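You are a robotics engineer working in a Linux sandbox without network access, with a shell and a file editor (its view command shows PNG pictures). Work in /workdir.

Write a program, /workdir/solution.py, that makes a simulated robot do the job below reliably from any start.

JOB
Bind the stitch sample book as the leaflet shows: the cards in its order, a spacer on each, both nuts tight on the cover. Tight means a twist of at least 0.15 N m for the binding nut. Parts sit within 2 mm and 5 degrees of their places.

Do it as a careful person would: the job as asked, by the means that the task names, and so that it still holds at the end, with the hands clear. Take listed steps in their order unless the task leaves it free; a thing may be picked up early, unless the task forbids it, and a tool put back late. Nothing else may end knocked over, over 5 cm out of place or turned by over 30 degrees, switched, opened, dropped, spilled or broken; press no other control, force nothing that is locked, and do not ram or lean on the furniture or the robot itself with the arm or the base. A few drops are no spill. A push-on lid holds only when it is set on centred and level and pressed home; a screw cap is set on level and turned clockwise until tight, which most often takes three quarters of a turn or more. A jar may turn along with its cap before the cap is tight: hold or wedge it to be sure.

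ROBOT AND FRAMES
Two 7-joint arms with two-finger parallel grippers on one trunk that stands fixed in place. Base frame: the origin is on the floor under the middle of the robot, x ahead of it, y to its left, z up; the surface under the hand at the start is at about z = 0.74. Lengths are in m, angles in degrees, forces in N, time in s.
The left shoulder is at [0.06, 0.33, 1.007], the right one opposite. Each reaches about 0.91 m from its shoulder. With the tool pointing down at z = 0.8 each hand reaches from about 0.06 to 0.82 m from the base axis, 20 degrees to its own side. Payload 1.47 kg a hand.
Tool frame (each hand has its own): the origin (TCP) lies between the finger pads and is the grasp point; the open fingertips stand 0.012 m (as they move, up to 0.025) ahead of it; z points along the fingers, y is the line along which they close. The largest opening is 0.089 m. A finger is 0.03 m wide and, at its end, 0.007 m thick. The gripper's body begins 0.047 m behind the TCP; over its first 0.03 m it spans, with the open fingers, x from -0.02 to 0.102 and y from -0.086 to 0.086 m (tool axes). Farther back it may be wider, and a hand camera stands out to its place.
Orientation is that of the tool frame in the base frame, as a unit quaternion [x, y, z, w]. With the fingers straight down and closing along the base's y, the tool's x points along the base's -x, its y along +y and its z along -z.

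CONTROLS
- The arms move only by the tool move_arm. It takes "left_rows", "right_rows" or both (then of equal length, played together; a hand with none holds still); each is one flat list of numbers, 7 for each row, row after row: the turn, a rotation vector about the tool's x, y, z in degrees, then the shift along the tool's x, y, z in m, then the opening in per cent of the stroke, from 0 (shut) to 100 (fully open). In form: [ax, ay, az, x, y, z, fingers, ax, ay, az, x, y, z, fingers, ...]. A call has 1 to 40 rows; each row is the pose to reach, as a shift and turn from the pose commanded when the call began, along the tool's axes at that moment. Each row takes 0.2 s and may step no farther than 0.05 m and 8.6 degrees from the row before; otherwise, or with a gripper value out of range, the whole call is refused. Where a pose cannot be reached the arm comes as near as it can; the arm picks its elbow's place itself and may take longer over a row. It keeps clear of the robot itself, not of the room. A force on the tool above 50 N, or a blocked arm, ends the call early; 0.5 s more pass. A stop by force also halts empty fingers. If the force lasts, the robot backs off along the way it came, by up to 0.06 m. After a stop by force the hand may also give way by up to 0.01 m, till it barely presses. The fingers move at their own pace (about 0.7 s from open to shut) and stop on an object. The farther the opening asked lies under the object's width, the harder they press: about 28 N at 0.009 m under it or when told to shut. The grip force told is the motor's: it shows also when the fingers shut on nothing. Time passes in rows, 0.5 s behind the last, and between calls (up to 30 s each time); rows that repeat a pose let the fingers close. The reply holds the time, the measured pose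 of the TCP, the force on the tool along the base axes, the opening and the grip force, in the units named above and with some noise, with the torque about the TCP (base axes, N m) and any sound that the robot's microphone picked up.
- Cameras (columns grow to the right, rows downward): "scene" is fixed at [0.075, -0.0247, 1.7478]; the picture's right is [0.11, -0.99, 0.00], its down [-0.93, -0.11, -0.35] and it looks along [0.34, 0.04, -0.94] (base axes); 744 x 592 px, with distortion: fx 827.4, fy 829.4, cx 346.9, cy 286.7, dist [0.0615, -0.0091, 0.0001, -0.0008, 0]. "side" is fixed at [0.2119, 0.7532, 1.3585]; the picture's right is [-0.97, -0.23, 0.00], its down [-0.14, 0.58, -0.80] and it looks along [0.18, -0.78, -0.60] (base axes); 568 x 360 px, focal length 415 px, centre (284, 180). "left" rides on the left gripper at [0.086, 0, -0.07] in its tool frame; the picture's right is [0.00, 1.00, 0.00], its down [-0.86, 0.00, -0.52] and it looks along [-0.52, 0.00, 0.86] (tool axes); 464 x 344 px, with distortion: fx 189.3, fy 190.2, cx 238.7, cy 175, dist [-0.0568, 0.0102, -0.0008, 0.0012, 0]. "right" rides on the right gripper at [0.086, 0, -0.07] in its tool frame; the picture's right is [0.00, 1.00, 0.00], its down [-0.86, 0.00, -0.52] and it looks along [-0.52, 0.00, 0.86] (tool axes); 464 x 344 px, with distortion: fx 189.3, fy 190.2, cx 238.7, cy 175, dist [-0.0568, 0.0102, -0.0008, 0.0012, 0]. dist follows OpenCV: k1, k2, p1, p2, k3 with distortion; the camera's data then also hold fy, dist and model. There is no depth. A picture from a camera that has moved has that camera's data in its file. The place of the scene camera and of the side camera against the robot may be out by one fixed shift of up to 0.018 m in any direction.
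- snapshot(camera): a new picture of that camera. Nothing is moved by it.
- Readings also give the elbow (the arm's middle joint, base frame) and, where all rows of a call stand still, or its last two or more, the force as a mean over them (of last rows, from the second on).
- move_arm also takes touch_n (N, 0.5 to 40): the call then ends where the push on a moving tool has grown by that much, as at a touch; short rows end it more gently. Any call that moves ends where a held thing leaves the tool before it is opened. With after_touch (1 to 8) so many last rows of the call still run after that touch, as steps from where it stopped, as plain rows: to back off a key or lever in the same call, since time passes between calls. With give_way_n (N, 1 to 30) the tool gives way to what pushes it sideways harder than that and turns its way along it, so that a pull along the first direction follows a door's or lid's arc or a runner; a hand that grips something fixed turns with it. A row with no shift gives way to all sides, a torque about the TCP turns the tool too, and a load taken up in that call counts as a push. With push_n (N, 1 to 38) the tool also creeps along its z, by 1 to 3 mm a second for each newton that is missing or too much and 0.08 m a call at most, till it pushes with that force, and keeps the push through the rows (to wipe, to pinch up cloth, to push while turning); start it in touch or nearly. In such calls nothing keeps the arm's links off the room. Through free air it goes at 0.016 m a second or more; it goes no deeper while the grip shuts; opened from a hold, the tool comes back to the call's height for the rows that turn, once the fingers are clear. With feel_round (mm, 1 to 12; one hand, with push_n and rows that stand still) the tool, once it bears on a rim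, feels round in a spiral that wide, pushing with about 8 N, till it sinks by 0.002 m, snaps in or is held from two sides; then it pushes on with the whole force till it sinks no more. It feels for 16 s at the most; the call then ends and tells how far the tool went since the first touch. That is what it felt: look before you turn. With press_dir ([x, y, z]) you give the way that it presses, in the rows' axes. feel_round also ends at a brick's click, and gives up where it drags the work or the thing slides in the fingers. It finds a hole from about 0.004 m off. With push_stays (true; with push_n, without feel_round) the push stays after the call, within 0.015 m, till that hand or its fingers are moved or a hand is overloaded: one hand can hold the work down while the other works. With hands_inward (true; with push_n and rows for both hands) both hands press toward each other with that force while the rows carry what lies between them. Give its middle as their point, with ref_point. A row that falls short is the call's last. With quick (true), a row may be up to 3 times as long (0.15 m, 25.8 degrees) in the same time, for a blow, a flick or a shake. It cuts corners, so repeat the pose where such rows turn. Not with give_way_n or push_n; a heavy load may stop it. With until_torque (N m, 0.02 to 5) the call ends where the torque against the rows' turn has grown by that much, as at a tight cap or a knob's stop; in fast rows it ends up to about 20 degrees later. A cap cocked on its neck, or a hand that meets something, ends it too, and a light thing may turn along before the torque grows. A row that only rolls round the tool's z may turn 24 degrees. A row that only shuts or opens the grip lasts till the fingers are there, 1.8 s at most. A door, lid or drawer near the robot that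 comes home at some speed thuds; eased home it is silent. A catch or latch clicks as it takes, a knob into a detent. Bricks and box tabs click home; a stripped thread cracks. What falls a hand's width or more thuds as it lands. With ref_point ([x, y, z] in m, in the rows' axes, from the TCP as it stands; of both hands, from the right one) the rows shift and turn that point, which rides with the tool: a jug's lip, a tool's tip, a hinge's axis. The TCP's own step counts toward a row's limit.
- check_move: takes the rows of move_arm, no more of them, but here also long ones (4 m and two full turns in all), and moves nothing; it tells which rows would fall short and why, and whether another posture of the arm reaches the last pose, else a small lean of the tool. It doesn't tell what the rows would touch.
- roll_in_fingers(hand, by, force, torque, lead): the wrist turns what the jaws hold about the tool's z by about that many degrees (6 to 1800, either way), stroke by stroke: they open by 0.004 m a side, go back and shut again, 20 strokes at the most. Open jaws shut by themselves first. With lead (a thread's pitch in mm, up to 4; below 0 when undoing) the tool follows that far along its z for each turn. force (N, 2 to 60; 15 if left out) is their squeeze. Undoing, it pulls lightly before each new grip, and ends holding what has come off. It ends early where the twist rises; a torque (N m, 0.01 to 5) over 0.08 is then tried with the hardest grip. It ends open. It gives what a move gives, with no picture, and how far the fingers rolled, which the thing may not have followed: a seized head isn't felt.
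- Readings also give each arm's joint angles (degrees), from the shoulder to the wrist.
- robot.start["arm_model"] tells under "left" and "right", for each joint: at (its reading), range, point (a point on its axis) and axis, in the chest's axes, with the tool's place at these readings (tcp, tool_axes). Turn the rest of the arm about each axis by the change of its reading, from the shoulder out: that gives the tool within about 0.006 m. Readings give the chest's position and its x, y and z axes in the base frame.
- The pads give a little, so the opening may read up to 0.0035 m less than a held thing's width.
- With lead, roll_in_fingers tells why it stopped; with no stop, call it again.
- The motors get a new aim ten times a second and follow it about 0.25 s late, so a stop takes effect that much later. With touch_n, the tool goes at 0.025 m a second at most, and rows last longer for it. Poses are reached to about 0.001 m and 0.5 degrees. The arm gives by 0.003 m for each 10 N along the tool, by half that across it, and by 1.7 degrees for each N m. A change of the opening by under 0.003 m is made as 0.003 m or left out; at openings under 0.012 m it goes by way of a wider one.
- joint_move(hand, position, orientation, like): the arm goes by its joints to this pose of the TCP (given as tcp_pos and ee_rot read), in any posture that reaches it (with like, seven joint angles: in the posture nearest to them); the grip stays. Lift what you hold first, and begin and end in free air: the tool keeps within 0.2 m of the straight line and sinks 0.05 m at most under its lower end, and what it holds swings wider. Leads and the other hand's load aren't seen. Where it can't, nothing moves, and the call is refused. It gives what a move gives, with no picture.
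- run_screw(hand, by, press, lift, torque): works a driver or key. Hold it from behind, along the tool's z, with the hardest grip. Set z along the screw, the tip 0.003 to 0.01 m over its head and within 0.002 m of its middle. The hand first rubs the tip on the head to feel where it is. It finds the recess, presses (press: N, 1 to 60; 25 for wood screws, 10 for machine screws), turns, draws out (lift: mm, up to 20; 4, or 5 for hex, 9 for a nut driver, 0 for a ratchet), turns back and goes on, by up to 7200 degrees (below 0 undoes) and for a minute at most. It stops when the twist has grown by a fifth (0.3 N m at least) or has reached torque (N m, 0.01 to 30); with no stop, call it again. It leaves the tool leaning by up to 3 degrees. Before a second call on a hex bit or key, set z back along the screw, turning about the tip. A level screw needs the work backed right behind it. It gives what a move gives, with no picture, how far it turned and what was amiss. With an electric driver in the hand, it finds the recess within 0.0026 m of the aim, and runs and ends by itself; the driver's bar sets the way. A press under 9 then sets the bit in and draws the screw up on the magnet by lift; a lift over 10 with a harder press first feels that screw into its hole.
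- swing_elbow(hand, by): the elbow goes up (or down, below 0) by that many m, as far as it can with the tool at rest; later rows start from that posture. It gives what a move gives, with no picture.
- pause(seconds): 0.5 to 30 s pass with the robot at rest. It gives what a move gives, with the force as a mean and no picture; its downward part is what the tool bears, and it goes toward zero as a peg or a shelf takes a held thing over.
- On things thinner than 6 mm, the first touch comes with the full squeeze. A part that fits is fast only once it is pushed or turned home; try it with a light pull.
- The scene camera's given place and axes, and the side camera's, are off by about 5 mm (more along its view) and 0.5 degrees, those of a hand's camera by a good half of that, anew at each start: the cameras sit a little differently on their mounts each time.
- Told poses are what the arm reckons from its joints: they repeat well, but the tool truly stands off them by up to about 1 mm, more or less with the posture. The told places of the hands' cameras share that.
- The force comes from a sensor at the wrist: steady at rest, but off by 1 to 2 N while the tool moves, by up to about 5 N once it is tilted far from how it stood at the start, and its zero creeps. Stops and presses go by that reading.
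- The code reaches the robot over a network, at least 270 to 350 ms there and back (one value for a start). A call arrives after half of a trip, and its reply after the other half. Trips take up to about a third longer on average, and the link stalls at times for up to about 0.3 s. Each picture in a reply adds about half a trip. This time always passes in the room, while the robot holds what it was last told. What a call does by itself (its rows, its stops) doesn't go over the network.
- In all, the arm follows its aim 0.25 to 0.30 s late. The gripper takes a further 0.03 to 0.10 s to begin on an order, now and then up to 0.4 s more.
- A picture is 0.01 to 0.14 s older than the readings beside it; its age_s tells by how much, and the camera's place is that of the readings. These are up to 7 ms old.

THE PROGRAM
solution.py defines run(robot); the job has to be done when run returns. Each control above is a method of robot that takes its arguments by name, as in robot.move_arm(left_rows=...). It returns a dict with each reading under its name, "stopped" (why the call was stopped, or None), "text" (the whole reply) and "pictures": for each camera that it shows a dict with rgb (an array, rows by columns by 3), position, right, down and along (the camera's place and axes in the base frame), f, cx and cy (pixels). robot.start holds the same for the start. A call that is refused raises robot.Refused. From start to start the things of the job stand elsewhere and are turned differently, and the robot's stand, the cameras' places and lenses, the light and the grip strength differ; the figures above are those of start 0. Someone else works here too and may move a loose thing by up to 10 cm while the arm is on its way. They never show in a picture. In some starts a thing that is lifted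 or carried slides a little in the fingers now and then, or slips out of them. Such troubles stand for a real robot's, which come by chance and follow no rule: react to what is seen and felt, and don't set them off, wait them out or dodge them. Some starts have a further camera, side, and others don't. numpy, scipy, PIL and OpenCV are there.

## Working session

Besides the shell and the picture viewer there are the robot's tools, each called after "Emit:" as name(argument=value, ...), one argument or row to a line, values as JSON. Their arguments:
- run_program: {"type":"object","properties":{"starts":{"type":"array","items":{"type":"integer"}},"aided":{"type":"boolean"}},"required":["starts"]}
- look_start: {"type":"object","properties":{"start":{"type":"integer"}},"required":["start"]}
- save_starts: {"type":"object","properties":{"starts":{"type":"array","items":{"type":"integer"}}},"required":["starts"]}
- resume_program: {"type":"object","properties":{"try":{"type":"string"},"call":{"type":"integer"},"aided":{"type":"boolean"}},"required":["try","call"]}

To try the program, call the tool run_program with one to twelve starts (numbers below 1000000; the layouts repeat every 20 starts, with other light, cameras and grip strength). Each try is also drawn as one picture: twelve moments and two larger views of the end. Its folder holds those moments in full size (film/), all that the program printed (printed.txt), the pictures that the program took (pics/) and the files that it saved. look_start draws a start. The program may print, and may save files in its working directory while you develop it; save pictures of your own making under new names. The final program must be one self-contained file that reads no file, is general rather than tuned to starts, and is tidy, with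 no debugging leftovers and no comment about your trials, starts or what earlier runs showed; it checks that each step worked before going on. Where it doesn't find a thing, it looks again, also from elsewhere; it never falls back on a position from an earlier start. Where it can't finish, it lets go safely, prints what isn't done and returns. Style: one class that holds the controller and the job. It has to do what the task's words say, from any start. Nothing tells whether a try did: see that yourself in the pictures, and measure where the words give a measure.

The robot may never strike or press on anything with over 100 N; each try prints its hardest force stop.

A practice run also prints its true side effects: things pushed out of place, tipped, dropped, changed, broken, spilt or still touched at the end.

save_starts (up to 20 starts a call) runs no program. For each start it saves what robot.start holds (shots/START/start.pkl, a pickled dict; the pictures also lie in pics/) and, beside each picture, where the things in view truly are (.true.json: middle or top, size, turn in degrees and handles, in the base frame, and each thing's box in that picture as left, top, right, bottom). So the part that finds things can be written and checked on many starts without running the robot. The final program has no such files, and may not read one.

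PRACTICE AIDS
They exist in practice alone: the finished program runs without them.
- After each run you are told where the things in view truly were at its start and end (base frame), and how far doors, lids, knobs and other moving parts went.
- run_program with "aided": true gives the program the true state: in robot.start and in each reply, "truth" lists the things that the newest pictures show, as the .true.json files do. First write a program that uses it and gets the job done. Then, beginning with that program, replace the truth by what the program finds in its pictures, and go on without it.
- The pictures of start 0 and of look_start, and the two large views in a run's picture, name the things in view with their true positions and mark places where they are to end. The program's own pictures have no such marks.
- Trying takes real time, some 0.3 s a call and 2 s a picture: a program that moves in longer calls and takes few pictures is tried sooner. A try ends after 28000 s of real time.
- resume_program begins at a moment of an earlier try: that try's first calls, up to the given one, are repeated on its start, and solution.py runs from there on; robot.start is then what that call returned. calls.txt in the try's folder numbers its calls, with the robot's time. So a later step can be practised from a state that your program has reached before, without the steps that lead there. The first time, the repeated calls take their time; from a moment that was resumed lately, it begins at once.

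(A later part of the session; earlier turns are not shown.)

Emit:
run_program(
  starts=[2313,2314,2315,2316,2317,2318,2319,2320,2321,2322,2323,2324],
)

```text
start 2313: the program ran to its end; ended at 801 s after 356 calls; force stops 0; side effects: none; picture: runs/035_start2313/film.png
truly, at the start (base frame, m): sample card middle [0.298, -0.225, 0.758], turned -90.0 degrees; spacer strip middle [0.33, 0.17, 0.756], turned 0.0 degrees; sample card middle [0.498, 0.345, 0.758], turned -90.0 degrees; spacer strip middle [0.33, 0.115, 0.756], turned 0.0 degrees; sample card middle [0.498, -0.225, 0.758], turned -90.0 degrees; spacer strip middle [0.33, 0.06, 0.756], turned 0.0 degrees; sample card middle [0.298, 0.345, 0.758], turned -90.0 degrees; spacer strip middle [0.33, 0.005, 0.756], turned 0.0 degrees; sample card middle [0.398, 0.345, 0.758], turned -90.0 degrees; spacer strip middle [0.33, -0.05, 0.756], turned 0.0 degrees; front cover middle [0.398, -0.225, 0.756], turned -90.0 degrees; binding nut middle [0.596, 0.272, 0.746], turned -10.0 degrees; binding nut middle [0.523, -0.104, 0.752], turned -172.0 degrees; book parts board middle [0.398, 0.06, 0.747], turned -90.0 degrees; back cover middle [0.473, 0.06, 0.768], turned -90.0 degrees; sample book leaflet middle [0.722, 0.018, 0.873], turned -88.0 degrees
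truly, at the end (base frame, m): sample card middle [0.473, 0.059, 0.753], turned -90.0 degrees; spacer strip middle [0.493, 0.06, 0.76], turned 90.0 degrees; sample card middle [0.473, 0.06, 0.759], turned -90.0 degrees; spacer strip middle [0.493, 0.059, 0.772], turned 90.0 degrees; sample card middle [0.474, 0.06, 0.765], turned -91.0 degrees; spacer strip middle [0.493, 0.06, 0.778], turned 90.0 degrees; sample card middle [0.473, 0.059, 0.771], turned -90.0 degrees; spacer strip middle [0.493, 0.06, 0.766], turned -91.0 degrees; sample card middle [0.473, 0.06, 0.777], turned -90.0 degrees; spacer strip middle [0.493, 0.06, 0.754], turned -90.0 degrees; front cover middle [0.474, 0.06, 0.781], turned -90.0 degrees; binding nut middle [0.494, 0.11, 0.789], turned -61.0 degrees; binding nut middle [0.493, 0.01, 0.789], turned 139.0 degrees; book parts board middle [0.398, 0.06, 0.747], turned -90.0 degrees; back cover middle [0.473, 0.06, 0.768], turned -91.0 degrees
The book is bound and both nuts are tight.

start 2314: the program ran to its end; ended at 798 s after 350 calls; force stops 0; side effects: none; picture: runs/035_start2314/film.png
truly, at the start (base frame, m): sample card middle [0.448, -0.425, 0.758], turned -90.0 degrees; spacer strip middle [0.48, -0.03, 0.756], turned 0.0 degrees; sample card middle [0.648, 0.145, 0.758], turned -90.0 degrees; spacer strip middle [0.48, -0.085, 0.756], turned 0.0 degrees; sample card middle [0.648, -0.425, 0.758], turned -90.0 degrees; spacer strip middle [0.48, -0.14, 0.756], turned 0.0 degrees; sample card middle [0.448, 0.145, 0.758], turned -90.0 degrees; spacer strip middle [0.48, -0.195, 0.756], turned 0.0 degrees; sample card middle [0.548, 0.145, 0.758], turned -90.0 degrees; spacer strip middle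 [0.48, -0.25, 0.756], turned 0.0 degrees; front cover middle [0.548, -0.425, 0.756], turned -90.0 degrees; binding nut middle [0.647, -0.012, 0.752], turned -56.0 degrees; binding nut middle [0.657, -0.283, 0.752], turned 30.0 degrees; book parts board middle [0.548, -0.14, 0.747], turned -90.0 degrees; back cover middle [0.623, -0.14, 0.768], turned -90.0 degrees
truly, at the end (base frame, m): sample card middle [0.624, -0.139, 0.753], turned -90.0 degrees; spacer strip middle [0.644, -0.14, 0.778], turned 90.0 degrees; sample card middle [0.623, -0.139, 0.759], turned -90.0 degrees; spacer strip middle [0.643, -0.14, 0.772], turned 90.0 degrees; sample card middle [0.623, -0.14, 0.765], turned -90.0 degrees; spacer strip middle [0.644, -0.14, 0.766], turned 90.0 degrees; sample card middle [0.624, -0.14, 0.771], turned -90.0 degrees; spacer strip middle [0.644, -0.139, 0.76], turned 90.0 degrees; sample card middle [0.624, -0.14, 0.777], turned -90.0 degrees; spacer strip middle [0.644, -0.139, 0.754], turned 90.0 degrees; front cover middle [0.624, -0.14, 0.781], turned -90.0 degrees; binding nut middle [0.644, -0.09, 0.789], turned -104.0 degrees; binding nut middle [0.643, -0.19, 0.789], turned -26.0 degrees; book parts board middle [0.548, -0.14, 0.747], turned -90.0 degrees
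The book is bound and both nuts are tight.

start 2315: the program ran to its end; ended at 882 s after 377 calls; force stops 0; side effects: none; picture: runs/035_start2315/film.png
truly, at the start (base frame, m): sample card middle [0.298, -0.325, 0.758], turned -90.0 degrees; spacer strip middle [0.33, 0.07, 0.756], turned 0.0 degrees; sample card middle [0.498, 0.245, 0.758], turned -90.0 degrees; spacer strip middle [0.33, 0.015, 0.756], turned 0.0 degrees; sample card middle [0.498, -0.325, 0.758], turned -90.0 degrees; spacer strip middle [0.33, -0.04, 0.756], turned 0.0 degrees; sample card middle [0.298, 0.245, 0.758], turned -90.0 degrees; spacer strip middle [0.33, -0.095, 0.756], turned 0.0 degrees; sample card middle [0.398, 0.245, 0.758], turned -90.0 degrees; spacer strip middle [0.33, -0.15, 0.756], turned 0.0 degrees; front cover middle [0.398, -0.325, 0.756], turned -90.0 degrees; binding nut middle [0.588, -0.023, 0.746], turned 124.0 degrees; binding nut middle [0.568, -0.143, 0.747], turned 78.0 degrees; book parts board middle [0.398, -0.04, 0.747], turned -90.0 degrees; back cover middle [0.473, -0.04, 0.768], turned -90.0 degrees; sample book leaflet middle [0.718, -0.04, 0.873], turned -90.0 degrees
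truly, at the end (base frame, m): sample card middle [0.473, -0.039, 0.753], turned -91.0 degrees; spacer strip middle [0.493, -0.039, 0.76], turned -91.0 degrees; sample card middle [0.474, -0.039, 0.759], turned -91.0 degrees; spacer strip middle [0.493, -0.039, 0.772], turned -91.0 degrees; sample card middle [0.473, -0.04, 0.765], turned -91.0 degrees; spacer strip middle [0.493, -0.039, 0.778], turned -91.0 degrees; sample card middle [0.472, -0.04, 0.771], turned -91.0 degrees; spacer strip middle [0.493, -0.04, 0.766], turned 89.0 degrees; sample card middle [0.474, -0.039, 0.777], turned -91.0 degrees; spacer strip middle [0.493, -0.04, 0.754], turned 89.0 degrees; front cover middle [0.473, -0.039, 0.781], turned -91.0 degrees; binding nut middle [0.493, -0.09, 0.789], turned -4.0 degrees; binding nut middle [0.494, 0.01, 0.789], turned -45.0 degrees; teal stitched napkin middle [0.586, 0.552, 0.741], its own corners [[0.718, 0.43, 0.741], [0.709, 0.674, 0.742], [0.463, 0.668, 0.741], [0.471, 0.424, 0.743]], 100% lying open; book parts board middle [0.398, -0.04, 0.747], turned -90.0 degrees
The book is bound and both nuts are tight.

start 2316: the program ran to its end; ended at 813 s after 362 calls; force stops 0; side effects: none; picture: runs/035_start2316/film.png
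truly, at the start (base frame, m): sample card middle [0.348, -0.375, 0.758], turned -90.0 degrees; spacer strip middle [0.38, 0.02, 0.756], turned 0.0 degrees; sample card middle [0.548, 0.195, 0.758], turned -90.0 degrees; spacer strip middle [0.38, -0.035, 0.756], turned 0.0 degrees; sample card middle [0.548, -0.375, 0.758], turned -90.0 degrees; spacer strip middle [0.38, -0.09, 0.756], turned 0.0 degrees; sample card middle [0.348, 0.195, 0.758], turned -90.0 degrees; spacer strip middle [0.38, -0.145, 0.756], turned 0.0 degrees; sample card middle [0.448, 0.195, 0.758], turned -90.0 degrees; spacer strip middle [0.38, -0.2, 0.756], turned 0.0 degrees; front cover middle [0.448, -0.375, 0.756], turned -90.0 degrees; binding nut middle [0.592, -0.075, 0.752], turned -163.0 degrees; binding nut middle [0.483, -0.234, 0.752], turned -107.0 degrees; back cover middle [0.523, -0.09, 0.768], turned -90.0 degrees; book parts board middle [0.448, -0.09, 0.747], turned -90.0 degrees; sample book leaflet middle [0.771, -0.101, 0.873], turned -100.0 degrees
truly, at the end (base frame, m): sample card middle [0.524, -0.091, 0.753], turned -90.0 degrees; spacer strip middle [0.544, -0.09, 0.76], turned -90.0 degrees; sample card middle [0.523, -0.09, 0.759], turned -90.0 degrees; spacer strip middle [0.544, -0.09, 0.772], turned -90.0 degrees; sample card middle [0.523, -0.091, 0.765], turned -90.0 degrees; spacer strip middle [0.544, -0.091, 0.778], turned -90.0 degrees; sample card middle [0.523, -0.09, 0.771], turned -90.0 degrees; spacer strip middle [0.543, -0.091, 0.766], turned -90.0 degrees; sample card middle [0.524, -0.09, 0.777], turned -90.0 degrees; spacer strip middle [0.544, -0.091, 0.754], turned 90.0 degrees; front cover middle [0.523, -0.091, 0.781], turned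 -90.0 degrees; binding nut middle [0.544, -0.041, 0.789], turned 151.0 degrees; binding nut middle [0.544, -0.141, 0.789], turned -164.0 degrees; book parts board middle [0.448, -0.09, 0.747], turned -90.0 degrees; teal stitched napkin middle [0.636, 0.502, 0.741], its own corners [[0.768, 0.381, 0.741], [0.759, 0.625, 0.742], [0.512, 0.618, 0.741], [0.521, 0.375, 0.743]], 100% lying open; back cover middle [0.524, -0.091, 0.768], turned -90.0 degrees
The book is bound and both nuts are tight.

start 2317: the program ran to its end; ended at 1385 s after 632 calls; force stops 0; side effects: none; picture: runs/035_start2317/film.png
truly, at the start (base frame, m): sample card middle [0.448, -0.225, 0.758], turned -90.0 degrees; spacer strip middle [0.48, 0.17, 0.756], turned 0.0 degrees; sample card middle [0.648, 0.345, 0.758], turned -90.0 degrees; spacer strip middle [0.48, 0.115, 0.756], turned 0.0 degrees; sample card middle [0.648, -0.225, 0.758], turned -90.0 degrees; spacer strip middle [0.48, 0.06, 0.756], turned 0.0 degrees; sample card middle [0.448, 0.345, 0.758], turned -90.0 degrees; spacer strip middle [0.48, 0.005, 0.756], turned 0.0 degrees; sample card middle [0.548, 0.345, 0.758], turned -90.0 degrees; spacer strip middle [0.48, -0.05, 0.756], turned 0.0 degrees; front cover middle [0.548, -0.225, 0.756], turned -90.0 degrees; binding nut middle [0.692, 0.071, 0.752], turned 116.0 degrees; binding nut middle [0.734, -0.153, 0.746], turned 103.0 degrees; book parts board middle [0.548, 0.06, 0.747], turned -90.0 degrees; back cover middle [0.623, 0.06, 0.768], turned -90.0 degrees
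truly, at the end (base frame, m): sample card middle [0.624, 0.059, 0.753], turned -90.0 degrees; spacer strip middle [0.643, 0.059, 0.754], turned -90.0 degrees; sample card middle [0.623, 0.059, 0.759], turned -90.0 degrees; spacer strip middle [0.644, 0.06, 0.76], turned -90.0 degrees; sample card middle [0.624, 0.059, 0.765], turned -90.0 degrees; spacer strip middle [0.643, 0.06, 0.766], turned -90.0 degrees; sample card middle [0.624, 0.059, 0.771], turned -90.0 degrees; spacer strip middle [0.643, 0.059, 0.772], turned -90.0 degrees; sample card middle [0.624, 0.06, 0.777], turned -90.0 degrees; spacer strip middle [0.643, 0.06, 0.778], turned -90.0 degrees; front cover middle [0.624, 0.059, 0.781], turned -90.0 degrees; binding nut middle [0.643, 0.109, 0.789], turned 158.0 degrees; binding nut middle [0.643, 0.009, 0.789], turned 60.0 degrees
The book is bound and both nuts are tight.

start 2318: the program ran to its end; ended at 831 s after 378 calls; force stops 0; side effects: none; picture: runs/035_start2318/film.png
truly, at the start (base frame, m): sample card middle [0.448, -0.275, 0.758], turned -90.0 degrees; spacer strip middle [0.48, 0.12, 0.756], turned 0.0 degrees; sample card middle [0.648, 0.295, 0.758], turned -90.0 degrees; spacer strip middle [0.48, 0.065, 0.756], turned 0.0 degrees; sample card middle [0.648, -0.275, 0.758], turned -90.0 degrees; spacer strip middle [0.48, 0.01, 0.756], turned 0.0 degrees; sample card middle [0.448, 0.295, 0.758], turned -90.0 degrees; spacer strip middle [0.48, -0.045, 0.756], turned 0.0 degrees; sample card middle [0.548, 0.295, 0.758], turned -90.0 degrees; spacer strip middle [0.48, -0.1, 0.756], turned 0.0 degrees; front cover middle [0.548, -0.275, 0.756], turned -90.0 degrees; binding nut middle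 [0.714, 0.033, 0.75], turned -117.0 degrees; binding nut middle [0.679, -0.161, 0.752], turned -21.0 degrees; book parts board middle [0.548, 0.01, 0.747], turned -90.0 degrees; back cover middle [0.623, 0.01, 0.768], turned -90.0 degrees
truly, at the end (base frame, m): sample card middle [0.623, 0.009, 0.753], turned -90.0 degrees; spacer strip middle [0.643, 0.01, 0.76], turned -90.0 degrees; sample card middle [0.623, 0.01, 0.759], turned -90.0 degrees; spacer strip middle [0.643, 0.011, 0.772], turned -90.0 degrees; sample card middle [0.624, 0.01, 0.765], turned -90.0 degrees; spacer strip middle [0.644, 0.01, 0.778], turned -91.0 degrees; sample card middle [0.624, 0.01, 0.771], turned -90.0 degrees; spacer strip middle [0.643, 0.01, 0.766], turned -90.0 degrees; sample card middle [0.623, 0.01, 0.777], turned -90.0 degrees; spacer strip middle [0.643, 0.01, 0.754], turned -90.0 degrees; front cover middle [0.624, 0.01, 0.781], turned -91.0 degrees; binding nut middle [0.643, 0.06, 0.789], turned -179.0 degrees; binding nut middle [0.643, -0.04, 0.789], turned -70.0 degrees
The book is bound and both nuts are tight.

start 2319: the program ran to its end; ended at 867 s after 368 calls; force stops 0; side effects: none; picture: runs/035_start2319/film.png
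truly, at the start (base frame, m): sample card middle [0.298, -0.425, 0.758], turned -90.0 degrees; spacer strip middle [0.33, -0.03, 0.756], turned 0.0 degrees; sample card middle [0.498, 0.145, 0.758], turned -90.0 degrees; spacer strip middle [0.33, -0.085, 0.756], turned 0.0 degrees; sample card middle [0.498, -0.425, 0.758], turned -90.0 degrees; spacer strip middle [0.33, -0.14, 0.756], turned 0.0 degrees; sample card middle [0.298, 0.145, 0.758], turned -90.0 degrees; spacer strip middle [0.33, -0.195, 0.756], turned 0.0 degrees; sample card middle [0.398, 0.145, 0.758], turned -90.0 degrees; spacer strip middle [0.33, -0.25, 0.756], turned 0.0 degrees; front cover middle [0.398, -0.425, 0.756], turned -90.0 degrees; binding nut middle [0.553, -0.055, 0.752], turned -15.0 degrees; binding nut middle [0.385, -0.285, 0.752], turned -8.0 degrees; back cover middle [0.473, -0.14, 0.768], turned -90.0 degrees; book parts board middle [0.398, -0.14, 0.747], turned -90.0 degrees; sample book leaflet middle [0.71, -0.154, 0.873], turned -96.0 degrees
truly, at the end (base frame, m): sample card middle [0.474, -0.14, 0.753], turned -89.0 degrees; spacer strip middle [0.494, -0.139, 0.772], turned 91.0 degrees; sample card middle [0.474, -0.139, 0.759], turned -89.0 degrees; spacer strip middle [0.493, -0.139, 0.778], turned -89.0 degrees; sample card middle [0.473, -0.14, 0.765], turned -89.0 degrees; spacer strip middle [0.493, -0.14, 0.766], turned -89.0 degrees; sample card middle [0.473, -0.139, 0.771], turned -90.0 degrees; spacer strip middle [0.494, -0.14, 0.76], turned -90.0 degrees; sample card middle [0.474, -0.139, 0.777], turned -89.0 degrees; spacer strip middle [0.493, -0.139, 0.754], turned 91.0 degrees; front cover middle [0.473, -0.14, 0.781], turned -89.0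 degrees; binding nut middle [0.493, -0.09, 0.789], turned -162.0 degrees; binding nut middle [0.494, -0.19, 0.789], turned -57.0 degrees; book parts board middle [0.398, -0.14, 0.747], turned -90.0 degrees; teal stitched napkin middle [0.586, 0.452, 0.741], its own corners [[0.718, 0.331, 0.741], [0.709, 0.575, 0.742], [0.462, 0.568, 0.741], [0.471, 0.324, 0.743]], 100% lying open; back cover middle [0.473, -0.14, 0.768], turned -89.0 degrees
The book is bound and both nuts are tight.

start 2320: the program ran to its end; ended at 1054 s after 465 calls; force stops 0; side effects: none; picture: runs/035_start2320/film.png
truly, at the start (base frame, m): sample card middle [0.348, -0.275, 0.758], turned -90.0 degrees; spacer strip middle [0.38, 0.12, 0.756], turned 0.0 degrees; sample card middle [0.548, 0.295, 0.758], turned -90.0 degrees; spacer strip middle [0.38, 0.065, 0.756], turned 0.0 degrees; sample card middle [0.548, -0.275, 0.758], turned -90.0 degrees; spacer strip middle [0.38, 0.01, 0.756], turned 0.0 degrees; sample card middle [0.348, 0.295, 0.758], turned -90.0 degrees; spacer strip middle [0.38, -0.045, 0.756], turned 0.0 degrees; sample card middle [0.448, 0.295, 0.758], turned -90.0 degrees; spacer strip middle [0.38, -0.1, 0.756], turned 0.0 degrees; front cover middle [0.448, -0.275, 0.756], turned -90.0 degrees; binding nut middle [0.604, 0.235, 0.752], turned -105.0 degrees; binding nut middle [0.335, -0.134, 0.752], turned -99.0 degrees; book parts board middle [0.448, 0.01, 0.747], turned -90.0 degrees; back cover middle [0.523, 0.01, 0.768], turned -90.0 degrees; sample book leaflet middle [0.747, -0.022, 0.873], turned -90.0 degrees
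truly, at the end (base frame, m): sample card middle [0.523, 0.01, 0.753], turned -90.0 degrees; spacer strip middle [0.543, 0.01, 0.76], turned 89.0 degrees; sample card middle [0.523, 0.01, 0.759], turned -91.0 degrees; spacer strip middle [0.543, 0.01, 0.772], turned 89.0 degrees; sample card middle [0.523, 0.01, 0.765], turned -90.0 degrees; spacer strip middle [0.543, 0.01, 0.778], turned -91.0 degrees; sample card middle [0.523, 0.011, 0.771], turned -91.0 degrees; spacer strip middle [0.543, 0.01, 0.766], turned 90.0 degrees; sample card middle [0.523, 0.011, 0.777], turned -91.0 degrees; spacer strip middle [0.543, 0.01, 0.754], turned 89.0 degrees; front cover middle [0.523, 0.011, 0.781], turned -90.0 degrees; binding nut middle [0.544, 0.06, 0.789], turned -75.0 degrees; binding nut middle [0.543, -0.04, 0.789], turned -154.0 degrees
The book is bound and both nuts are tight.

start 2321: the program ran to its end; ended at 822 s after 358 calls; force stops 0; side effects: none; picture: runs/035_start2321/film.png
truly, at the start (base frame, m): sample card middle [0.348, -0.325, 0.758], turned -90.0 degrees; spacer strip middle [0.38, 0.07, 0.756], turned 0.0 degrees; sample card middle [0.548, 0.245, 0.758], turned -90.0 degrees; spacer strip middle [0.38, 0.015, 0.756], turned 0.0 degrees; sample card middle [0.548, -0.325, 0.758], turned -90.0 degrees; spacer strip middle [0.38, -0.04, 0.756], turned 0.0 degrees; sample card middle [0.348, 0.245, 0.758], turned -90.0 degrees; spacer strip middle [0.38, -0.095, 0.756], turned 0.0 degrees; sample card middle [0.448, 0.245, 0.758], turned -90.0 degrees; spacer strip middle [0.38, -0.15, 0.756], turned 0.0 degrees; front cover middle [0.448, -0.325, 0.756], turned -90.0 degrees; binding nut middle [0.627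, 0.071, 0.746], turned 130.0 degrees; binding nut middle [0.541, -0.205, 0.752], turned 87.0 degrees; book parts board middle [0.448, -0.04, 0.747], turned -90.0 degrees; back cover middle [0.523, -0.04, 0.768], turned -90.0 degrees; sample book leaflet middle [0.769, 0.064, 0.873], turned -88.0 degrees
truly, at the end (base frame, m): sample card middle [0.524, -0.04, 0.753], turned -90.0 degrees; spacer strip middle [0.544, -0.04, 0.76], turned 90.0 degrees; sample card middle [0.524, -0.04, 0.759], turned -90.0 degrees; spacer strip middle [0.543, -0.039, 0.772], turned 90.0 degrees; sample card middle [0.524, -0.04, 0.765], turned -90.0 degrees; spacer strip middle [0.543, -0.039, 0.778], turned 90.0 degrees; sample card middle [0.524, -0.039, 0.771], turned -90.0 degrees; spacer strip middle [0.544, -0.04, 0.766], turned -90.0 degrees; sample card middle [0.523, -0.039, 0.777], turned -90.0 degrees; spacer strip middle [0.544, -0.039, 0.754], turned -90.0 degrees; front cover middle [0.524, -0.04, 0.781], turned -90.0 degrees; binding nut middle [0.544, 0.011, 0.789], turned 81.0 degrees; binding nut middle [0.544, -0.089, 0.789], turned 40.0 degrees; teal stitched napkin middle [0.636, 0.552, 0.741], its own corners [[0.768, 0.431, 0.741], [0.759, 0.675, 0.742], [0.512, 0.668, 0.741], [0.521, 0.425, 0.743]], 100% lying open
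The book is bound and both nuts are tight.

start 2322: the program ran to its end; ended at 856 s after 378 calls; force stops 0; side effects: none; picture: runs/035_start2322/film.png
truly, at the start (base frame, m): sample card middle [0.398, -0.375, 0.758], turned -90.0 degrees; spacer strip middle [0.43, 0.02, 0.756], turned 0.0 degrees; sample card middle [0.598, 0.195, 0.758], turned -90.0 degrees; spacer strip middle [0.43, -0.035, 0.756], turned 0.0 degrees; sample card middle [0.598, -0.375, 0.758], turned -90.0 degrees; spacer strip middle [0.43, -0.09, 0.756], turned 0.0 degrees; sample card middle [0.398, 0.195, 0.758], turned -90.0 degrees; spacer strip middle [0.43, -0.145, 0.756], turned 0.0 degrees; sample card middle [0.498, 0.195, 0.758], turned -90.0 degrees; spacer strip middle [0.43, -0.2, 0.756], turned 0.0 degrees; front cover middle [0.498, -0.375, 0.756], turned -90.0 degrees; binding nut middle [0.665, 0.117, 0.749], turned 150.0 degrees; binding nut middle [0.398, -0.257, 0.752], turned 63.0 degrees; book parts board middle [0.498, -0.09, 0.747], turned -90.0 degrees; back cover middle [0.573, -0.09, 0.768], turned -90.0 degrees
truly, at the end (base frame, m): sample card middle [0.574, -0.091, 0.753], turned -90.0 degrees; spacer strip middle [0.594, -0.09, 0.76], turned -90.0 degrees; sample card middle [0.574, -0.09, 0.759], turned -90.0 degrees; spacer strip middle [0.593, -0.09, 0.772], turned -90.0 degrees; sample card middle [0.573, -0.091, 0.765], turned -90.0 degrees; spacer strip middle [0.594, -0.091, 0.778], turned 90.0 degrees; sample card middle [0.574, -0.09, 0.771], turned -90.0 degrees; spacer strip middle [0.594, -0.09, 0.766], turned -90.0 degrees; sample card middle [0.573, -0.09, 0.777], turned -90.0 degrees; spacer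 strip middle [0.593, -0.09, 0.754], turned -90.0 degrees; front cover middle [0.574, -0.091, 0.781], turned -90.0 degrees; binding nut middle [0.594, -0.04, 0.789], turned 17.0 degrees; binding nut middle [0.594, -0.14, 0.789], turned 18.0 degrees; book parts board middle [0.498, -0.09, 0.747], turned -90.0 degrees
The book is bound and both nuts are tight.

start 2323: the program ran to its end; ended at 839 s after 357 calls; force stops 0; side effects: none; picture: runs/035_start2323/film.png
truly, at the start (base frame, m): sample card middle [0.398, -0.275, 0.758], turned -90.0 degrees; spacer strip middle [0.43, 0.12, 0.756], turned 0.0 degrees; sample card middle [0.598, 0.295, 0.758], turned -90.0 degrees; spacer strip middle [0.43, 0.065, 0.756], turned 0.0 degrees; sample card middle [0.598, -0.275, 0.758], turned -90.0 degrees; spacer strip middle [0.43, 0.01, 0.756], turned 0.0 degrees; sample card middle [0.398, 0.295, 0.758], turned -90.0 degrees; spacer strip middle [0.43, -0.045, 0.756], turned 0.0 degrees; sample card middle [0.498, 0.295, 0.758], turned -90.0 degrees; spacer strip middle [0.43, -0.1, 0.756], turned 0.0 degrees; front cover middle [0.498, -0.275, 0.756], turned -90.0 degrees; binding nut middle [0.615, 0.172, 0.752], turned 36.0 degrees; binding nut middle [0.345, -0.16, 0.752], turned 28.0 degrees; book parts board middle [0.498, 0.01, 0.747], turned -90.0 degrees; back cover middle [0.573, 0.01, 0.768], turned -90.0 degrees; sample book leaflet middle [0.798, -0.007, 0.873], turned -84.0 degrees
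truly, at the end (base frame, m): sample card middle [0.574, 0.01, 0.753], turned -90.0 degrees; spacer strip middle [0.594, 0.01, 0.76], turned 90.0 degrees; sample card middle [0.574, 0.01, 0.759], turned -90.0 degrees; spacer strip middle [0.594, 0.01, 0.772], turned 90.0 degrees; sample card middle [0.574, 0.01, 0.765], turned -90.0 degrees; spacer strip middle [0.594, 0.01, 0.778], turned 90.0 degrees; sample card middle [0.574, 0.01, 0.771], turned -90.0 degrees; spacer strip middle [0.594, 0.01, 0.766], turned -90.0 degrees; sample card middle [0.574, 0.01, 0.777], turned -90.0 degrees; spacer strip middle [0.594, 0.009, 0.754], turned -90.0 degrees; front cover middle [0.574, 0.01, 0.781], turned -90.0 degrees; binding nut middle [0.594, 0.06, 0.789], turned -14.0 degrees; binding nut middle [0.594, -0.04, 0.789], turned -116.0 degrees
The book is bound and both nuts are tight.

start 2324: the program ran to its end; ended at 894 s after 385 calls; force stops 0; side effects: none; picture: runs/035_start2324/film.png
truly, at the start (base frame, m): sample card middle [0.298, -0.375, 0.758], turned -90.0 degrees; spacer strip middle [0.33, 0.02, 0.756], turned 0.0 degrees; sample card middle [0.498, 0.195, 0.758], turned -90.0 degrees; spacer strip middle [0.33, -0.035, 0.756], turned 0.0 degrees; sample card middle [0.498, -0.375, 0.758], turned -90.0 degrees; spacer strip middle [0.33, -0.09, 0.756], turned 0.0 degrees; sample card middle [0.298, 0.195, 0.758], turned -90.0 degrees; spacer strip middle [0.33, -0.145, 0.756], turned 0.0 degrees; sample card middle [0.398, 0.195, 0.758], turned -90.0 degrees; spacer strip middle [0.33, -0.2, 0.756], turned 0.0 degrees; front cover middle [0.398, -0.375, 0.756], turned -90.0 degrees; binding nut middle [0.566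, 0.14, 0.747], turned -35.0 degrees; binding nut middle [0.33, -0.27, 0.752], turned 144.0 degrees; back cover middle [0.473, -0.09, 0.768], turned -90.0 degrees; book parts board middle [0.398, -0.09, 0.747], turned -90.0 degrees; sample book leaflet middle [0.716, -0.139, 0.873], turned -80.0 degrees
truly, at the end (base frame, m): sample card middle [0.474, -0.089, 0.753], turned -90.0 degrees; spacer strip middle [0.494, -0.089, 0.76], turned 90.0 degrees; sample card middle [0.474, -0.089, 0.759], turned -90.0 degrees; spacer strip middle [0.494, -0.089, 0.772], turned 90.0 degrees; sample card middle [0.474, -0.089, 0.765], turned -90.0 degrees; spacer strip middle [0.494, -0.089, 0.778], turned -90.0 degrees; sample card middle [0.474, -0.089, 0.771], turned -90.0 degrees; spacer strip middle [0.494, -0.089, 0.766], turned -90.0 degrees; sample card middle [0.474, -0.089, 0.777], turned -90.0 degrees; spacer strip middle [0.494, -0.089, 0.754], turned -90.0 degrees; front cover middle [0.474, -0.089, 0.781], turned -90.0 degrees; binding nut middle [0.494, -0.039, 0.789], turned 18.0 degrees; binding nut middle [0.493, -0.139, 0.789], turned 97.0 degrees; teal stitched napkin middle [0.586, 0.502, 0.741], its own corners [[0.718, 0.381, 0.741], [0.709, 0.625, 0.742], [0.462, 0.618, 0.741], [0.471, 0.374, 0.743]], 100% lying open; book parts board middle [0.398, -0.09, 0.747], turned -90.0 degrees; back cover middle [0.473, -0.089, 0.768], turned -90.0 degrees
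The book is bound and both nuts are tight.
```

View /workdir/runs/035_start2317/film.png

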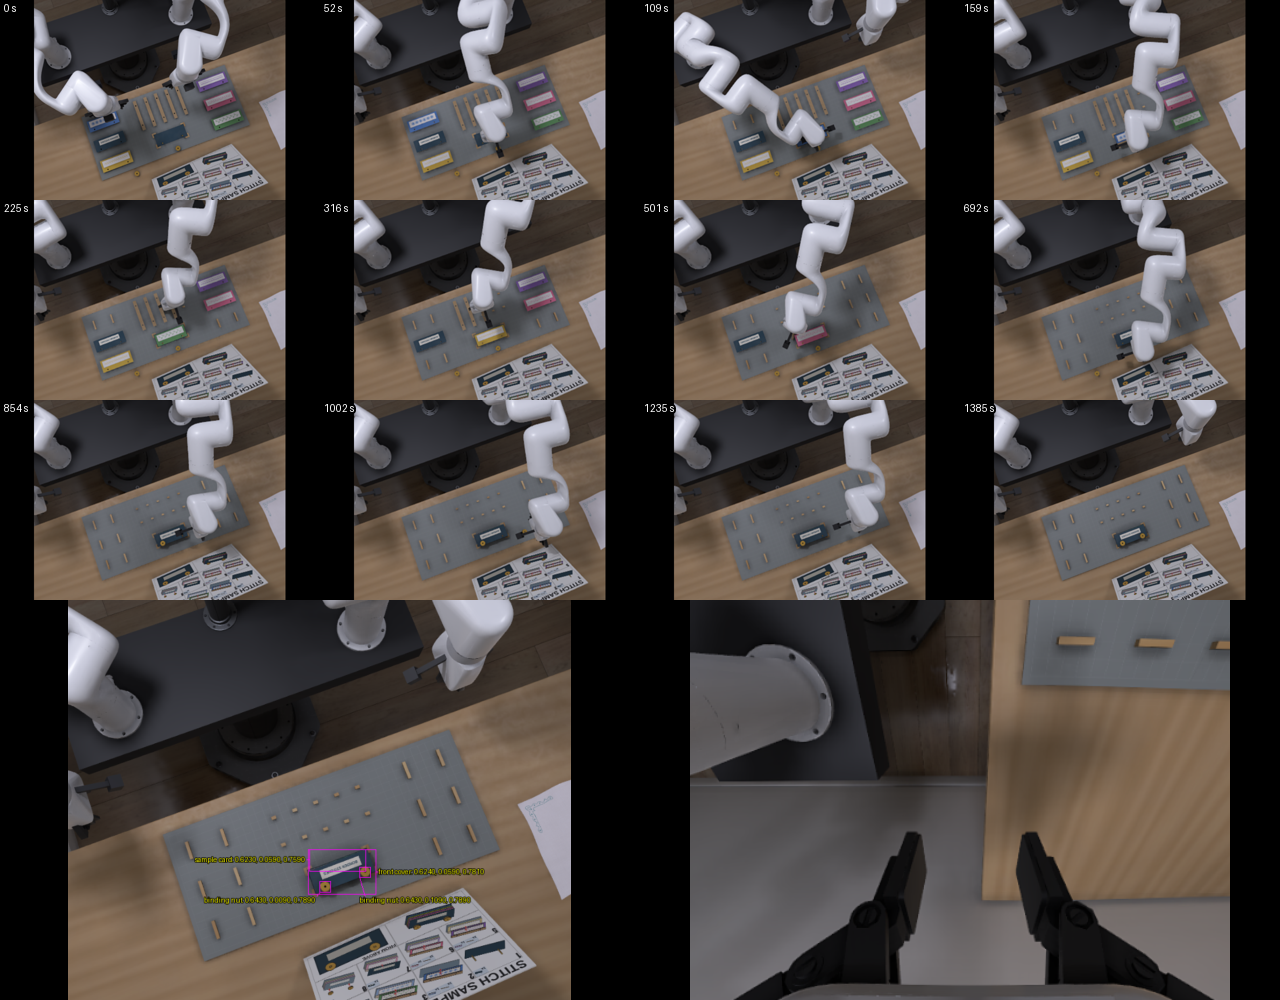

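```bash
cd /workdir && ls runs/035_start2317 && head -20 runs/035_start2317/calls.txt | cut -c1-220 && cat runs/035_start2317/printed.txt | head; for s in $(seq 2313 2324); do echo "$s: $(wc -l < runs/035_start$s/calls.txt) calls, pics $(ls runs/035_start$s/pics | grep -c png)"; done
```

```text
calls.txt
film
film.png
pics
printed.txt
solution.py
1 6.2 s move_arm
2 9.2 s move_arm
3 9.6 s snapshot
4 12.9 s move_arm
5 27.6 s move_arm
6 29.3 s move_arm
7 29.6 s snapshot
8 33.8 s move_arm
9 34.2 s snapshot
10 38.0 s move_arm
11 38.3 s snapshot
12 44.3 s move_arm
13 47.6 s move_arm
14 49.3 s move_arm
15 51.5 s move_arm
16 55.2 s move_arm
17 59.5 s move_arm
18 59.8 s snapshot
19 64.0 s move_arm
20 64.3 s snapshot
The book is bound and both nuts are tight.
2313: 356 calls, pics 56
2314: 350 calls, pics 54
2315: 377 calls, pics 61
2316: 361 calls, pics 54
2317: 632 calls, pics 129
2318: 378 calls, pics 66
2319: 368 calls, pics 57
2320: 465 calls, pics 91
2321: 358 calls, pics 54
2322: 378 calls, pics 57
2323: 357 calls, pics 57
2324: 384 calls, pics 60
```

```bash
cd /workdir && cat dev/cs.py; ls runs/035_start2317/pics | grep png | tail -85 | tr '\n' ' '; echo; grep snapshot runs/035_start2317/calls.txt | awk '{printf "%d:%s ", NR, $2}'
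```

```text
import sys,glob,cv2,numpy as np,os
run,cols,sc=sys.argv[1],int(sys.argv[2]),float(sys.argv[3]);ims=[]
for a in sys.argv[4:]:
    r,i=(a.split(':') if ':' in a else (run,a))
    fs=[f for f in sorted(glob.glob(f'runs/{r}/pics/*.png')) if not os.path.basename(f).startswith('000')]
    f=fs[int(i)];im=cv2.imread(f);im=(255*(im/255.)**.8).astype(np.uint8);k=sc*464/im.shape[1];im=cv2.resize(im,None,fx=k,fy=k,interpolation=cv2.INTER_AREA)[:int(300*sc)]
    im=np.ascontiguousarray(im);cv2.putText(im,r[-4:]+' '+str(i)+' '+os.path.basename(f)[:-4],(3,14),0,.45,(0,255,0),1);ims.append(im)
H=max(i.shape[0] for i in ims);W=max(i.shape[1] for i in ims)
ims=[cv2.copyMakeBorder(i,0,H-i.shape[0],0,W-i.shape[1],0) for i in ims]
while len(ims)%cols: ims.append(np.zeros_like(ims[0]))
cv2.imwrite('v/a.png',np.vstack([np.hstack(ims[j:j+cols]) for j in range(0,len(ims),cols)]))
259_left.png 266_left.png 270_left.png 272_left.png 274_left.png 285_left.png 287_left.png 289_left.png 291_left.png 293_left.png 296_left.png 304_left.png 308_left.png 322_right.png 330_right.png 333_right.png 354_left.png 356_left.png 358_left.png 363_left.png 366_left.png 382_right.png 384_right.png 386_right.png 390_right.png 393_right.png 428_left.png 430_left.png 432_left.png 437_left.png 444_left.png 446_left.png 448_left.png 452_left.png 460_left.png 462_left.png 464_left.png 468_left.png 475_left.png 477_left.png 479_left.png 484_left.png 491_left.png 493_left.png 495_left.png 499_left.png 507_left.png 509_left.png 511_left.png 515_left.png 518_left.png 521_left.png 525_left.png 527_left.png 529_left.png 533_left.png 542_left.png 544_left.png 546_left.png 550_left.png 557_left.png 559_left.png 561_left.png 565_left.png 573_left.png 575_left.png 577_left.png 581_left.png 589_left.png 591_left.png 593_left.png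 597_left.png 605_left.png 607_left.png 609_left.png 613_left.png 620_left.png 622_left.png 624_left.png 628_left.png 637_left.png 639_left.png 641_left.png 645_left.png 648_left.png 
1:9.6 2:29.6 3:34.2 4:38.3 5:59.8 6:64.3 7:68.5 8:84.8 9:100.0 10:104.9 11:140.5 12:154.4 13:159.3 14:178.5 15:193.8 16:199.0 17:219.3 18:232.9 19:237.8 20:260.8 21:275.3 22:280.2 23:305.9 24:319.8 25:324.7 26:342.3 27:359.5 28:361.7 29:364.1 30:367.4 31:369.6 32:371.9 33:395.2 34:400.1 35:418.3 36:432.3 37:437.2 38:453.4 39:468.3 40:473.3 41:490.6 42:501.8 43:507.6 44:509.8 45:512.2 46:545.4 47:547.6 48:550.0 49:554.9 50:557.1 51:559.6 52:584.6 53:589.5 54:617.0 55:632.2 56:637.1 57:676.7 58:678.9 59:681.3 60:692.0 61:696.3 62:732.4 63:734.6 64:736.8 65:744.9 66:749.5 67:846.9 68:849.0 69:851.4 70:860.0 71:878.2 72:880.3 73:882.6 74:891.2 75:909.4 76:911.5 77:913.9 78:921.7 79:939.8 80:942.0 81:944.4 82:952.9 83:971.1 84:973.3 85:975.7 86:984.4 87:1002.5 88:1004.7 89:1007.1 90:1015.7 91:1019.8 92:1023.8 93:1028.9 94:1031.1 95:1033.4 96:1042.1 97:1061.8 98:1064.0 99:1066.4 100:1075.0 101:1093.1 102:1095.3 103:1097.6 104:1106.1 105:1124.4 106:1126.5 107:1128.9 108:1137.5 109:1157.4 110:1159.6 111:1162.0 112:1170.6 113:1188.7 114:1190.8 115:1193.2 116:1201.6 117:1219.7 118:1221.9 119:1224.2 120:1232.9 121:1252.5 122:1254.6 123:1257.0 124:1265.7 125:1269.9 
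```

```bash
cd /workdir && python3 dev/cs.py 035_start2317 4 0.8 66 69 70 73 74 77 78 81 82 85 89 90 91 92 95 99 103 107 111 115 119 120 123 124
```

```text
(no output)
```

View /workdir/v/a.png

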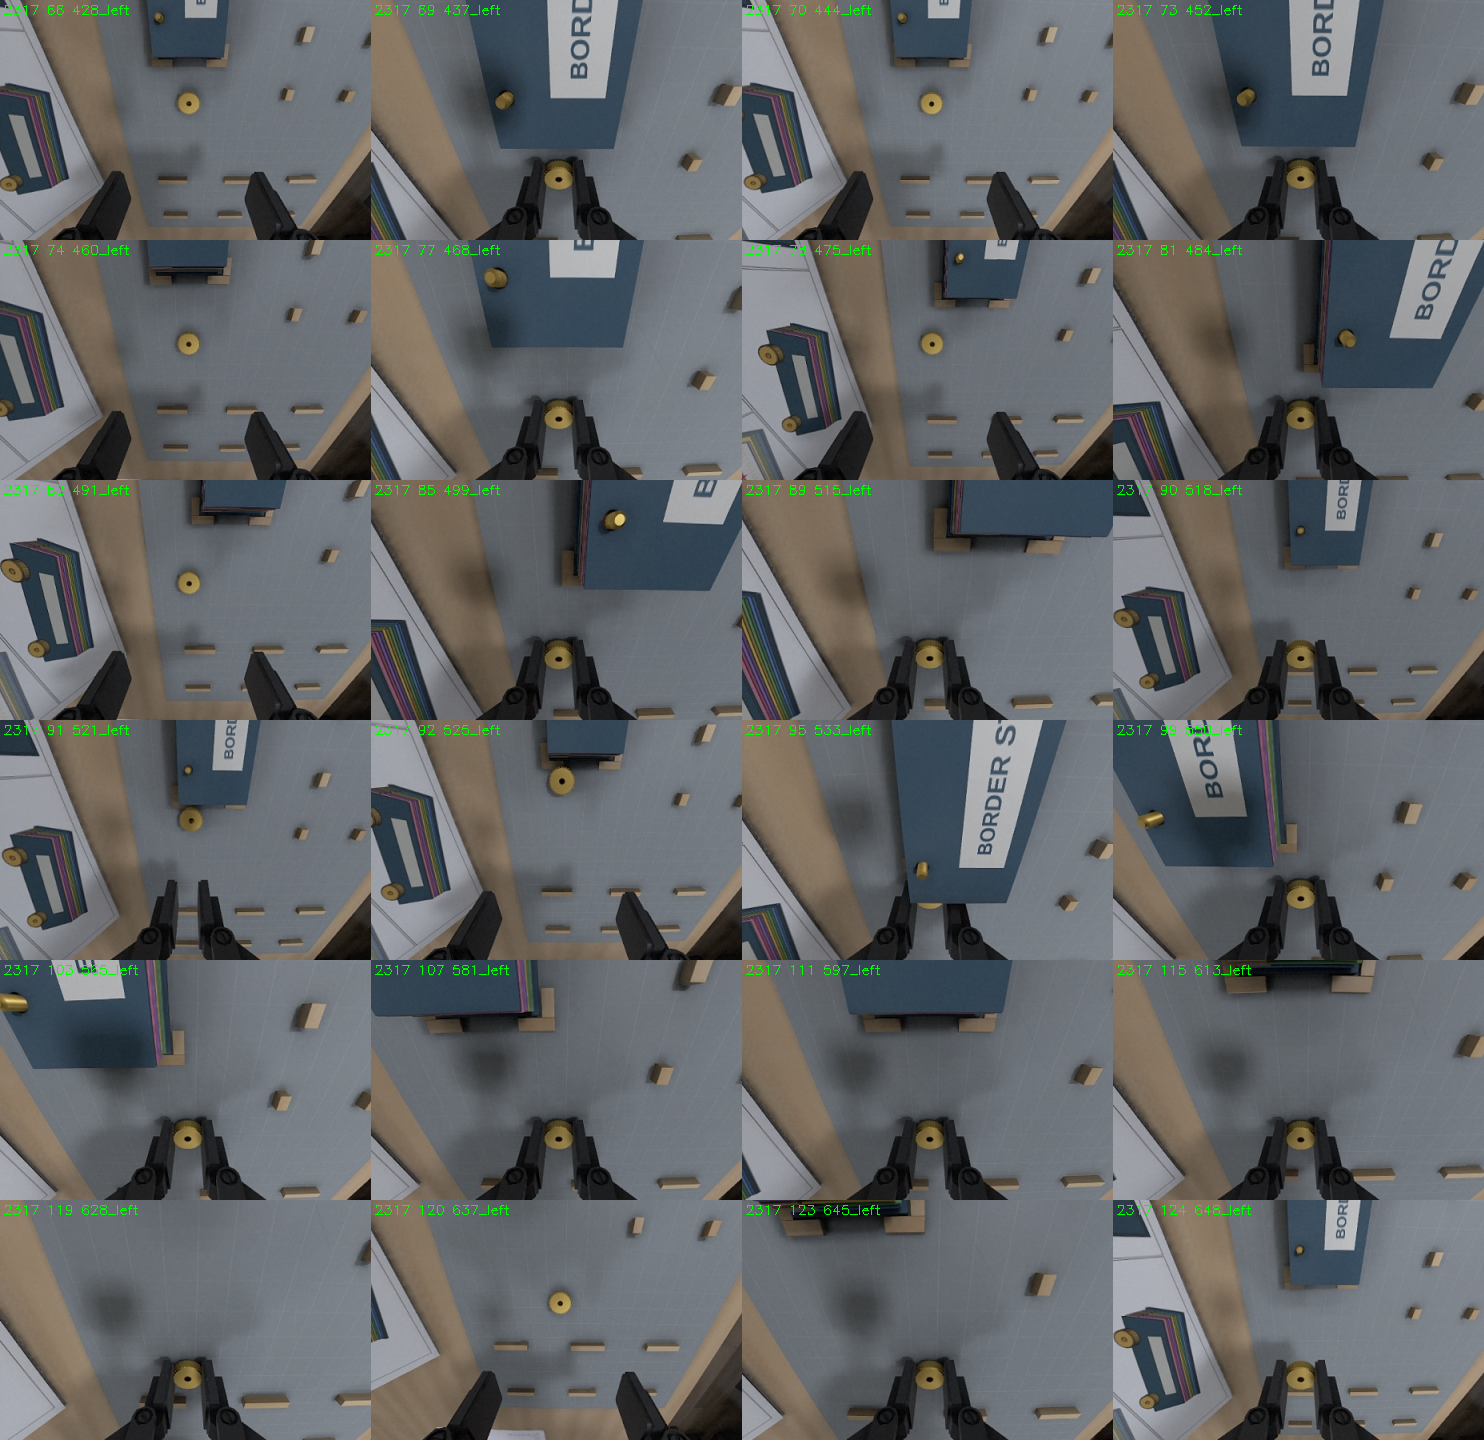

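```bash
cd /workdir && grep -n "def find_hole" -B2 -A42 src/b_find.py; grep -n "^def make_view" -A25 src/a_vision.py; grep -n "^def fit" -A62 src/a_vision.py; cat runs/035_start2317/pics/437_left.json | head -c 900; ls dev
```

```text
234-
235-
236:def find_hole(view, guess):
237-    """The pose of a nut's top by its dark hole, which lies in a guess's plane and near its x axis, or None."""
238-    xs, ys = steps(0.012, 0.00025), steps(0.007, 0.00025)
239-    light, (x, y) = rectify(view, guess, xs, ys)[0].sum(-1) + 12, np.meshgrid(xs, ys)
240-    dip = cv2.GaussianBlur(np.log(light), (0, 0), 12) - cv2.GaussianBlur(np.log(light), (0, 0), 5)
241-    deepest = np.argmax(dip * (np.abs(x) < 0.007) * (np.abs(y) < 0.003))
242-    distance = np.hypot(x - x.flat[deepest], y - y.flat[deepest])
243-    around = np.median(light[(distance > 0.004) & (distance < 0.006)])
244-    weight = np.clip(0.75 - light / around, 0, 1) * (distance < 0.0038)
245-    note('hole', weight.sum() * 0.25 ** 2)  # DEV
246-    if not 1.2 < weight.sum() * 0.25 ** 2 < 14:
247-        return None
248-    return guess @ shift(np.average(x, weights=weight), np.average(y, weights=weight))
249-
250-
251-def find_leaflet(view, foot):
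252-    """Fits the leaflet, which stands on the table somewhere near a pose for the middle of its foot."""
253-    guesses = variations(foot, steps(240, 8), steps(96, 6), yaw=steps(24, 2)) @ LEAFLET_SLOPE
254-    fits = []
255-    for rough in likeliest([view], LEAFLET, guesses, 6, 7):
256-        near = variations(rough @ inverse(LEAFLET_SLOPE), steps(9, 3), steps(9, 3), steps(6, 3), yaw=steps(2, 1))
257-        fits.append(fit([view], LEAFLET, likeliest([view], LEAFLET, near @ LEAFLET_SLOPE, 1)[0], (4, 4, 4, 1, 1, 1)))
258-    return best(fits)
259-
260-
261-def read_order(view, leaflet, tints):
262-    """The cards' tints in the order of the leaflet's steps 2 to 6, or None where that isn't plain."""
263-    strength, counts = np.linalg.norm(tints, axis=1), []
264-    for step in range(1, SAMPLES + 1):
265-        left, bottom = -201 + 100.5 * (step % 4), 186 - 89 * (step // 4)
266-        rgb, free = rectify(view, leaflet, (left + np.arange(4, 97, 0.7)) * MM, (bottom + np.arange(22, 68, 0.7)) * MM)
267-        if free.mean() < 0.9:
268-            return None
269-        colours = np.log(rgb[free] + 4)
270-        paper = np.median(colours[colours.sum(1) >= np.percentile(colours.sum(1), 80)], 0)
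271-        seen = tint(colours - paper)
272-        along = seen @ tints.T / strength
273-        off_hue = np.arccos(np.clip(along / (np.linalg.norm(seen, axis=1, keepdims=True) + 1e-9), -1, 1)) / DEG
274-        counts.append((np.clip(along / strength - 0.3, 0, 0.7) ** 2 * np.exp(-(off_hue / 16) ** 2)).sum(0))
275-    shares = np.array(counts) / (np.sum(counts, 0) + 1e-9)
276-    panels, cards = linear_sum_assignment(-np.log(shares + 1e-3))
277-    note('shares', np.round(shares[:, cards], 2).tolist())  # DEV
278-    return tints[cards] if (shares.argmax(0)[cards] == panels).all() else None
214:def make_view(picture):
215-    axes = Rotation.from_matrix(np.column_stack([picture['right'], picture['down'], picture['along']]))
216-    rgb = np.asarray(picture['rgb'], np.float32)
217-    free = np.zeros(rgb.shape[:2], np.uint8)
218-    free[4:-4, 4:-4] = 1
219-    return SimpleNamespace(
220-        rgb=rgb, free=free, camera=frame(axes.as_matrix(), picture['position']), maps={},
221-        focal=np.array([picture['f'], picture.get('fy', picture['f'])]),
222-        centre=np.array([picture['cx'], picture['cy']]), distortion=np.array(picture.get('dist', np.zeros(5))))
223-
224-
225-def project(view, points, camera=None):
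226-    camera = view.camera if camera is None else camera
227-    local = (np.asarray(points) - camera[:3, 3]) @ camera[:3, :3]
228-    depth = np.maximum(local[..., 2], 0.002)
229-    x, y = np.clip(local[..., 0] / depth, -2, 2), np.clip(local[..., 1] / depth, -2, 2)
230-    k1, k2, p1, p2, k3 = view.distortion
231-    r = x * x + y * y
232-    gain = 1 + r * (k1 + r * (k2 + r * k3))
233-    bent = [x * gain + 2 * p1 * x * y + p2 * (r + 2 * x * x), y * gain + p1 * (r + 2 * y * y) + 2 * p2 * x * y]
234-    return np.stack(bent, -1) * view.focal + view.centre
235-
236-
237-def sharpness(view, pose):
238-    """Pixels per mm at a place."""
239-    return view.focal[0] * MM / np.linalg.norm(pose[:3, 3] - view.camera[:3, 3])
431:def fit(views, shape, pose, slack, mount_slack=(0, 0), reaches=(3, 2, 1.2, 0.8), seeds=None):
432-    """Fits a shape's pose to its edges in one or more views, and with it a camera's mount if asked.
433-
434-    slack is how far the pose may be off: x, y, z in mm and roll, pitch, yaw in degrees. Edges are
435-    sought within each of the reaches (mm) in turn, at first round the seeds, if each view has its
436-    own idea of the pose. The result's support is the share of the visible edges that lie where
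437-    the pose puts them, with those along the shape and across it counted alike.
438-    """
439-    scale = np.repeat([MM, DEG, MM, DEG], 3) * np.concatenate([slack, np.repeat(mount_slack, 3)])
440-    loose = np.flatnonzero(scale)
441-
442-    def poses(values):
443-        change = np.zeros(12)
444-        change[loose] = values * scale[loose]
445-        return pose @ twist(change[:6]), twist(change[6:])
446-
447-    def misses(values):
448-        part, mount = poses(values)
449-        return np.concatenate([((project(view, carried(part, seen.points), view.camera @ mount) - seen.pixels)
450-                                * seen.across).sum(1) for view, seen in zip(views, traces)])
451-
452-    values = np.zeros(len(loose))
453-    for reach in np.maximum(np.array(reaches) * max(sharpness(view, pose) for view in views), 1.5):
454-        part, mount = poses(values)
455-        traces = [trace(view, shape, seed, reach, view.camera @ mount)
456-                  for view, seed in zip(views, seeds or [part] * len(views))]
457-        errors, seeds = misses(values), None
458-        slopes = np.column_stack([(misses(values + 1e-3 * way) - errors) / 1e-3 for way in np.eye(len(loose))])
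459-        change = np.zeros(len(loose))
460-        for width in reach * np.array([1, 0.5, 0.3, 0.2, 0.2, 0.2]):
461-            weighted = slopes.T / (1 + ((errors + slopes @ change) / width) ** 2)
462-            change = -np.linalg.solve(weighted @ slopes + np.eye(len(loose)), weighted @ errors + values)
463-        values = values + change
464-    part, mount = poses(values)
465-    agree = np.concatenate([seen.endwise for seen in traces])[np.abs(misses(values)) < 0.6]
466-    shown, whole = np.concatenate([seen.shown for seen in traces]), np.abs(shape.edges[:, 3]) > 0.7
467-    shares = [(agree == kind).sum() / max((shown == kind).sum(), 0.45 * (whole == kind).sum() * len(views))
468-              for kind in (True, False)]
469-    return SimpleNamespace(shape=shape, pose=part, mount=mount, support=float(np.sqrt(np.prod(shares))))
470-
471-
472-def best(fits):
473-    return max(fits, key=lambda found: found.support, default=None)
{"position": [0.6231, 0.0927, 0.847], "right": [-1.0, 0.0012, 0.0018], "down": [0.0019, 0.8553, 0.5182], "along": [-0.0008, 0.5182, -0.8553], "f": 189.3, "cx": 238.7, "cy": 175.0, "fy": 190.2, "dist": [-0.0568, 0.0102, -0.0008, 0.0012, 0], "model": "radial", "age_s": 0.043}a_vision_old.py
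ba0.py
bench.py
bench2.py
bench_make.py
c1.py
c2.py
c3.py
c4.py
c5.py
c9.py
cal0.pkl
crop.py
cs.py
ct.sh
drops.py
dump.py
ed.py
f1.py
f2.py
f3.py
f4.py
f5.py
g1.py
g2.py
geo.py
j1.py
j2.py
l1.py
l2.py
logsheet.py
mont.py
n1.py
n2.py
n3.py
n4.py
n5.py
n9.py
nb.py
nc.py
nd.py
ne.py
nf.py
o1.py
o2.py
pics.py
pl.py
pp.py
probe_lib.py
q1.py
q2.py
q3.py
q4.py
resume.py
s1.py
s2.py
sheet.py
t1.sh
t10.py
t5.py
t6.py
t7.py
t9.py
tr.sh
truth.py
u1.py
u2.py
u3.py
vis.py
z1.py
```

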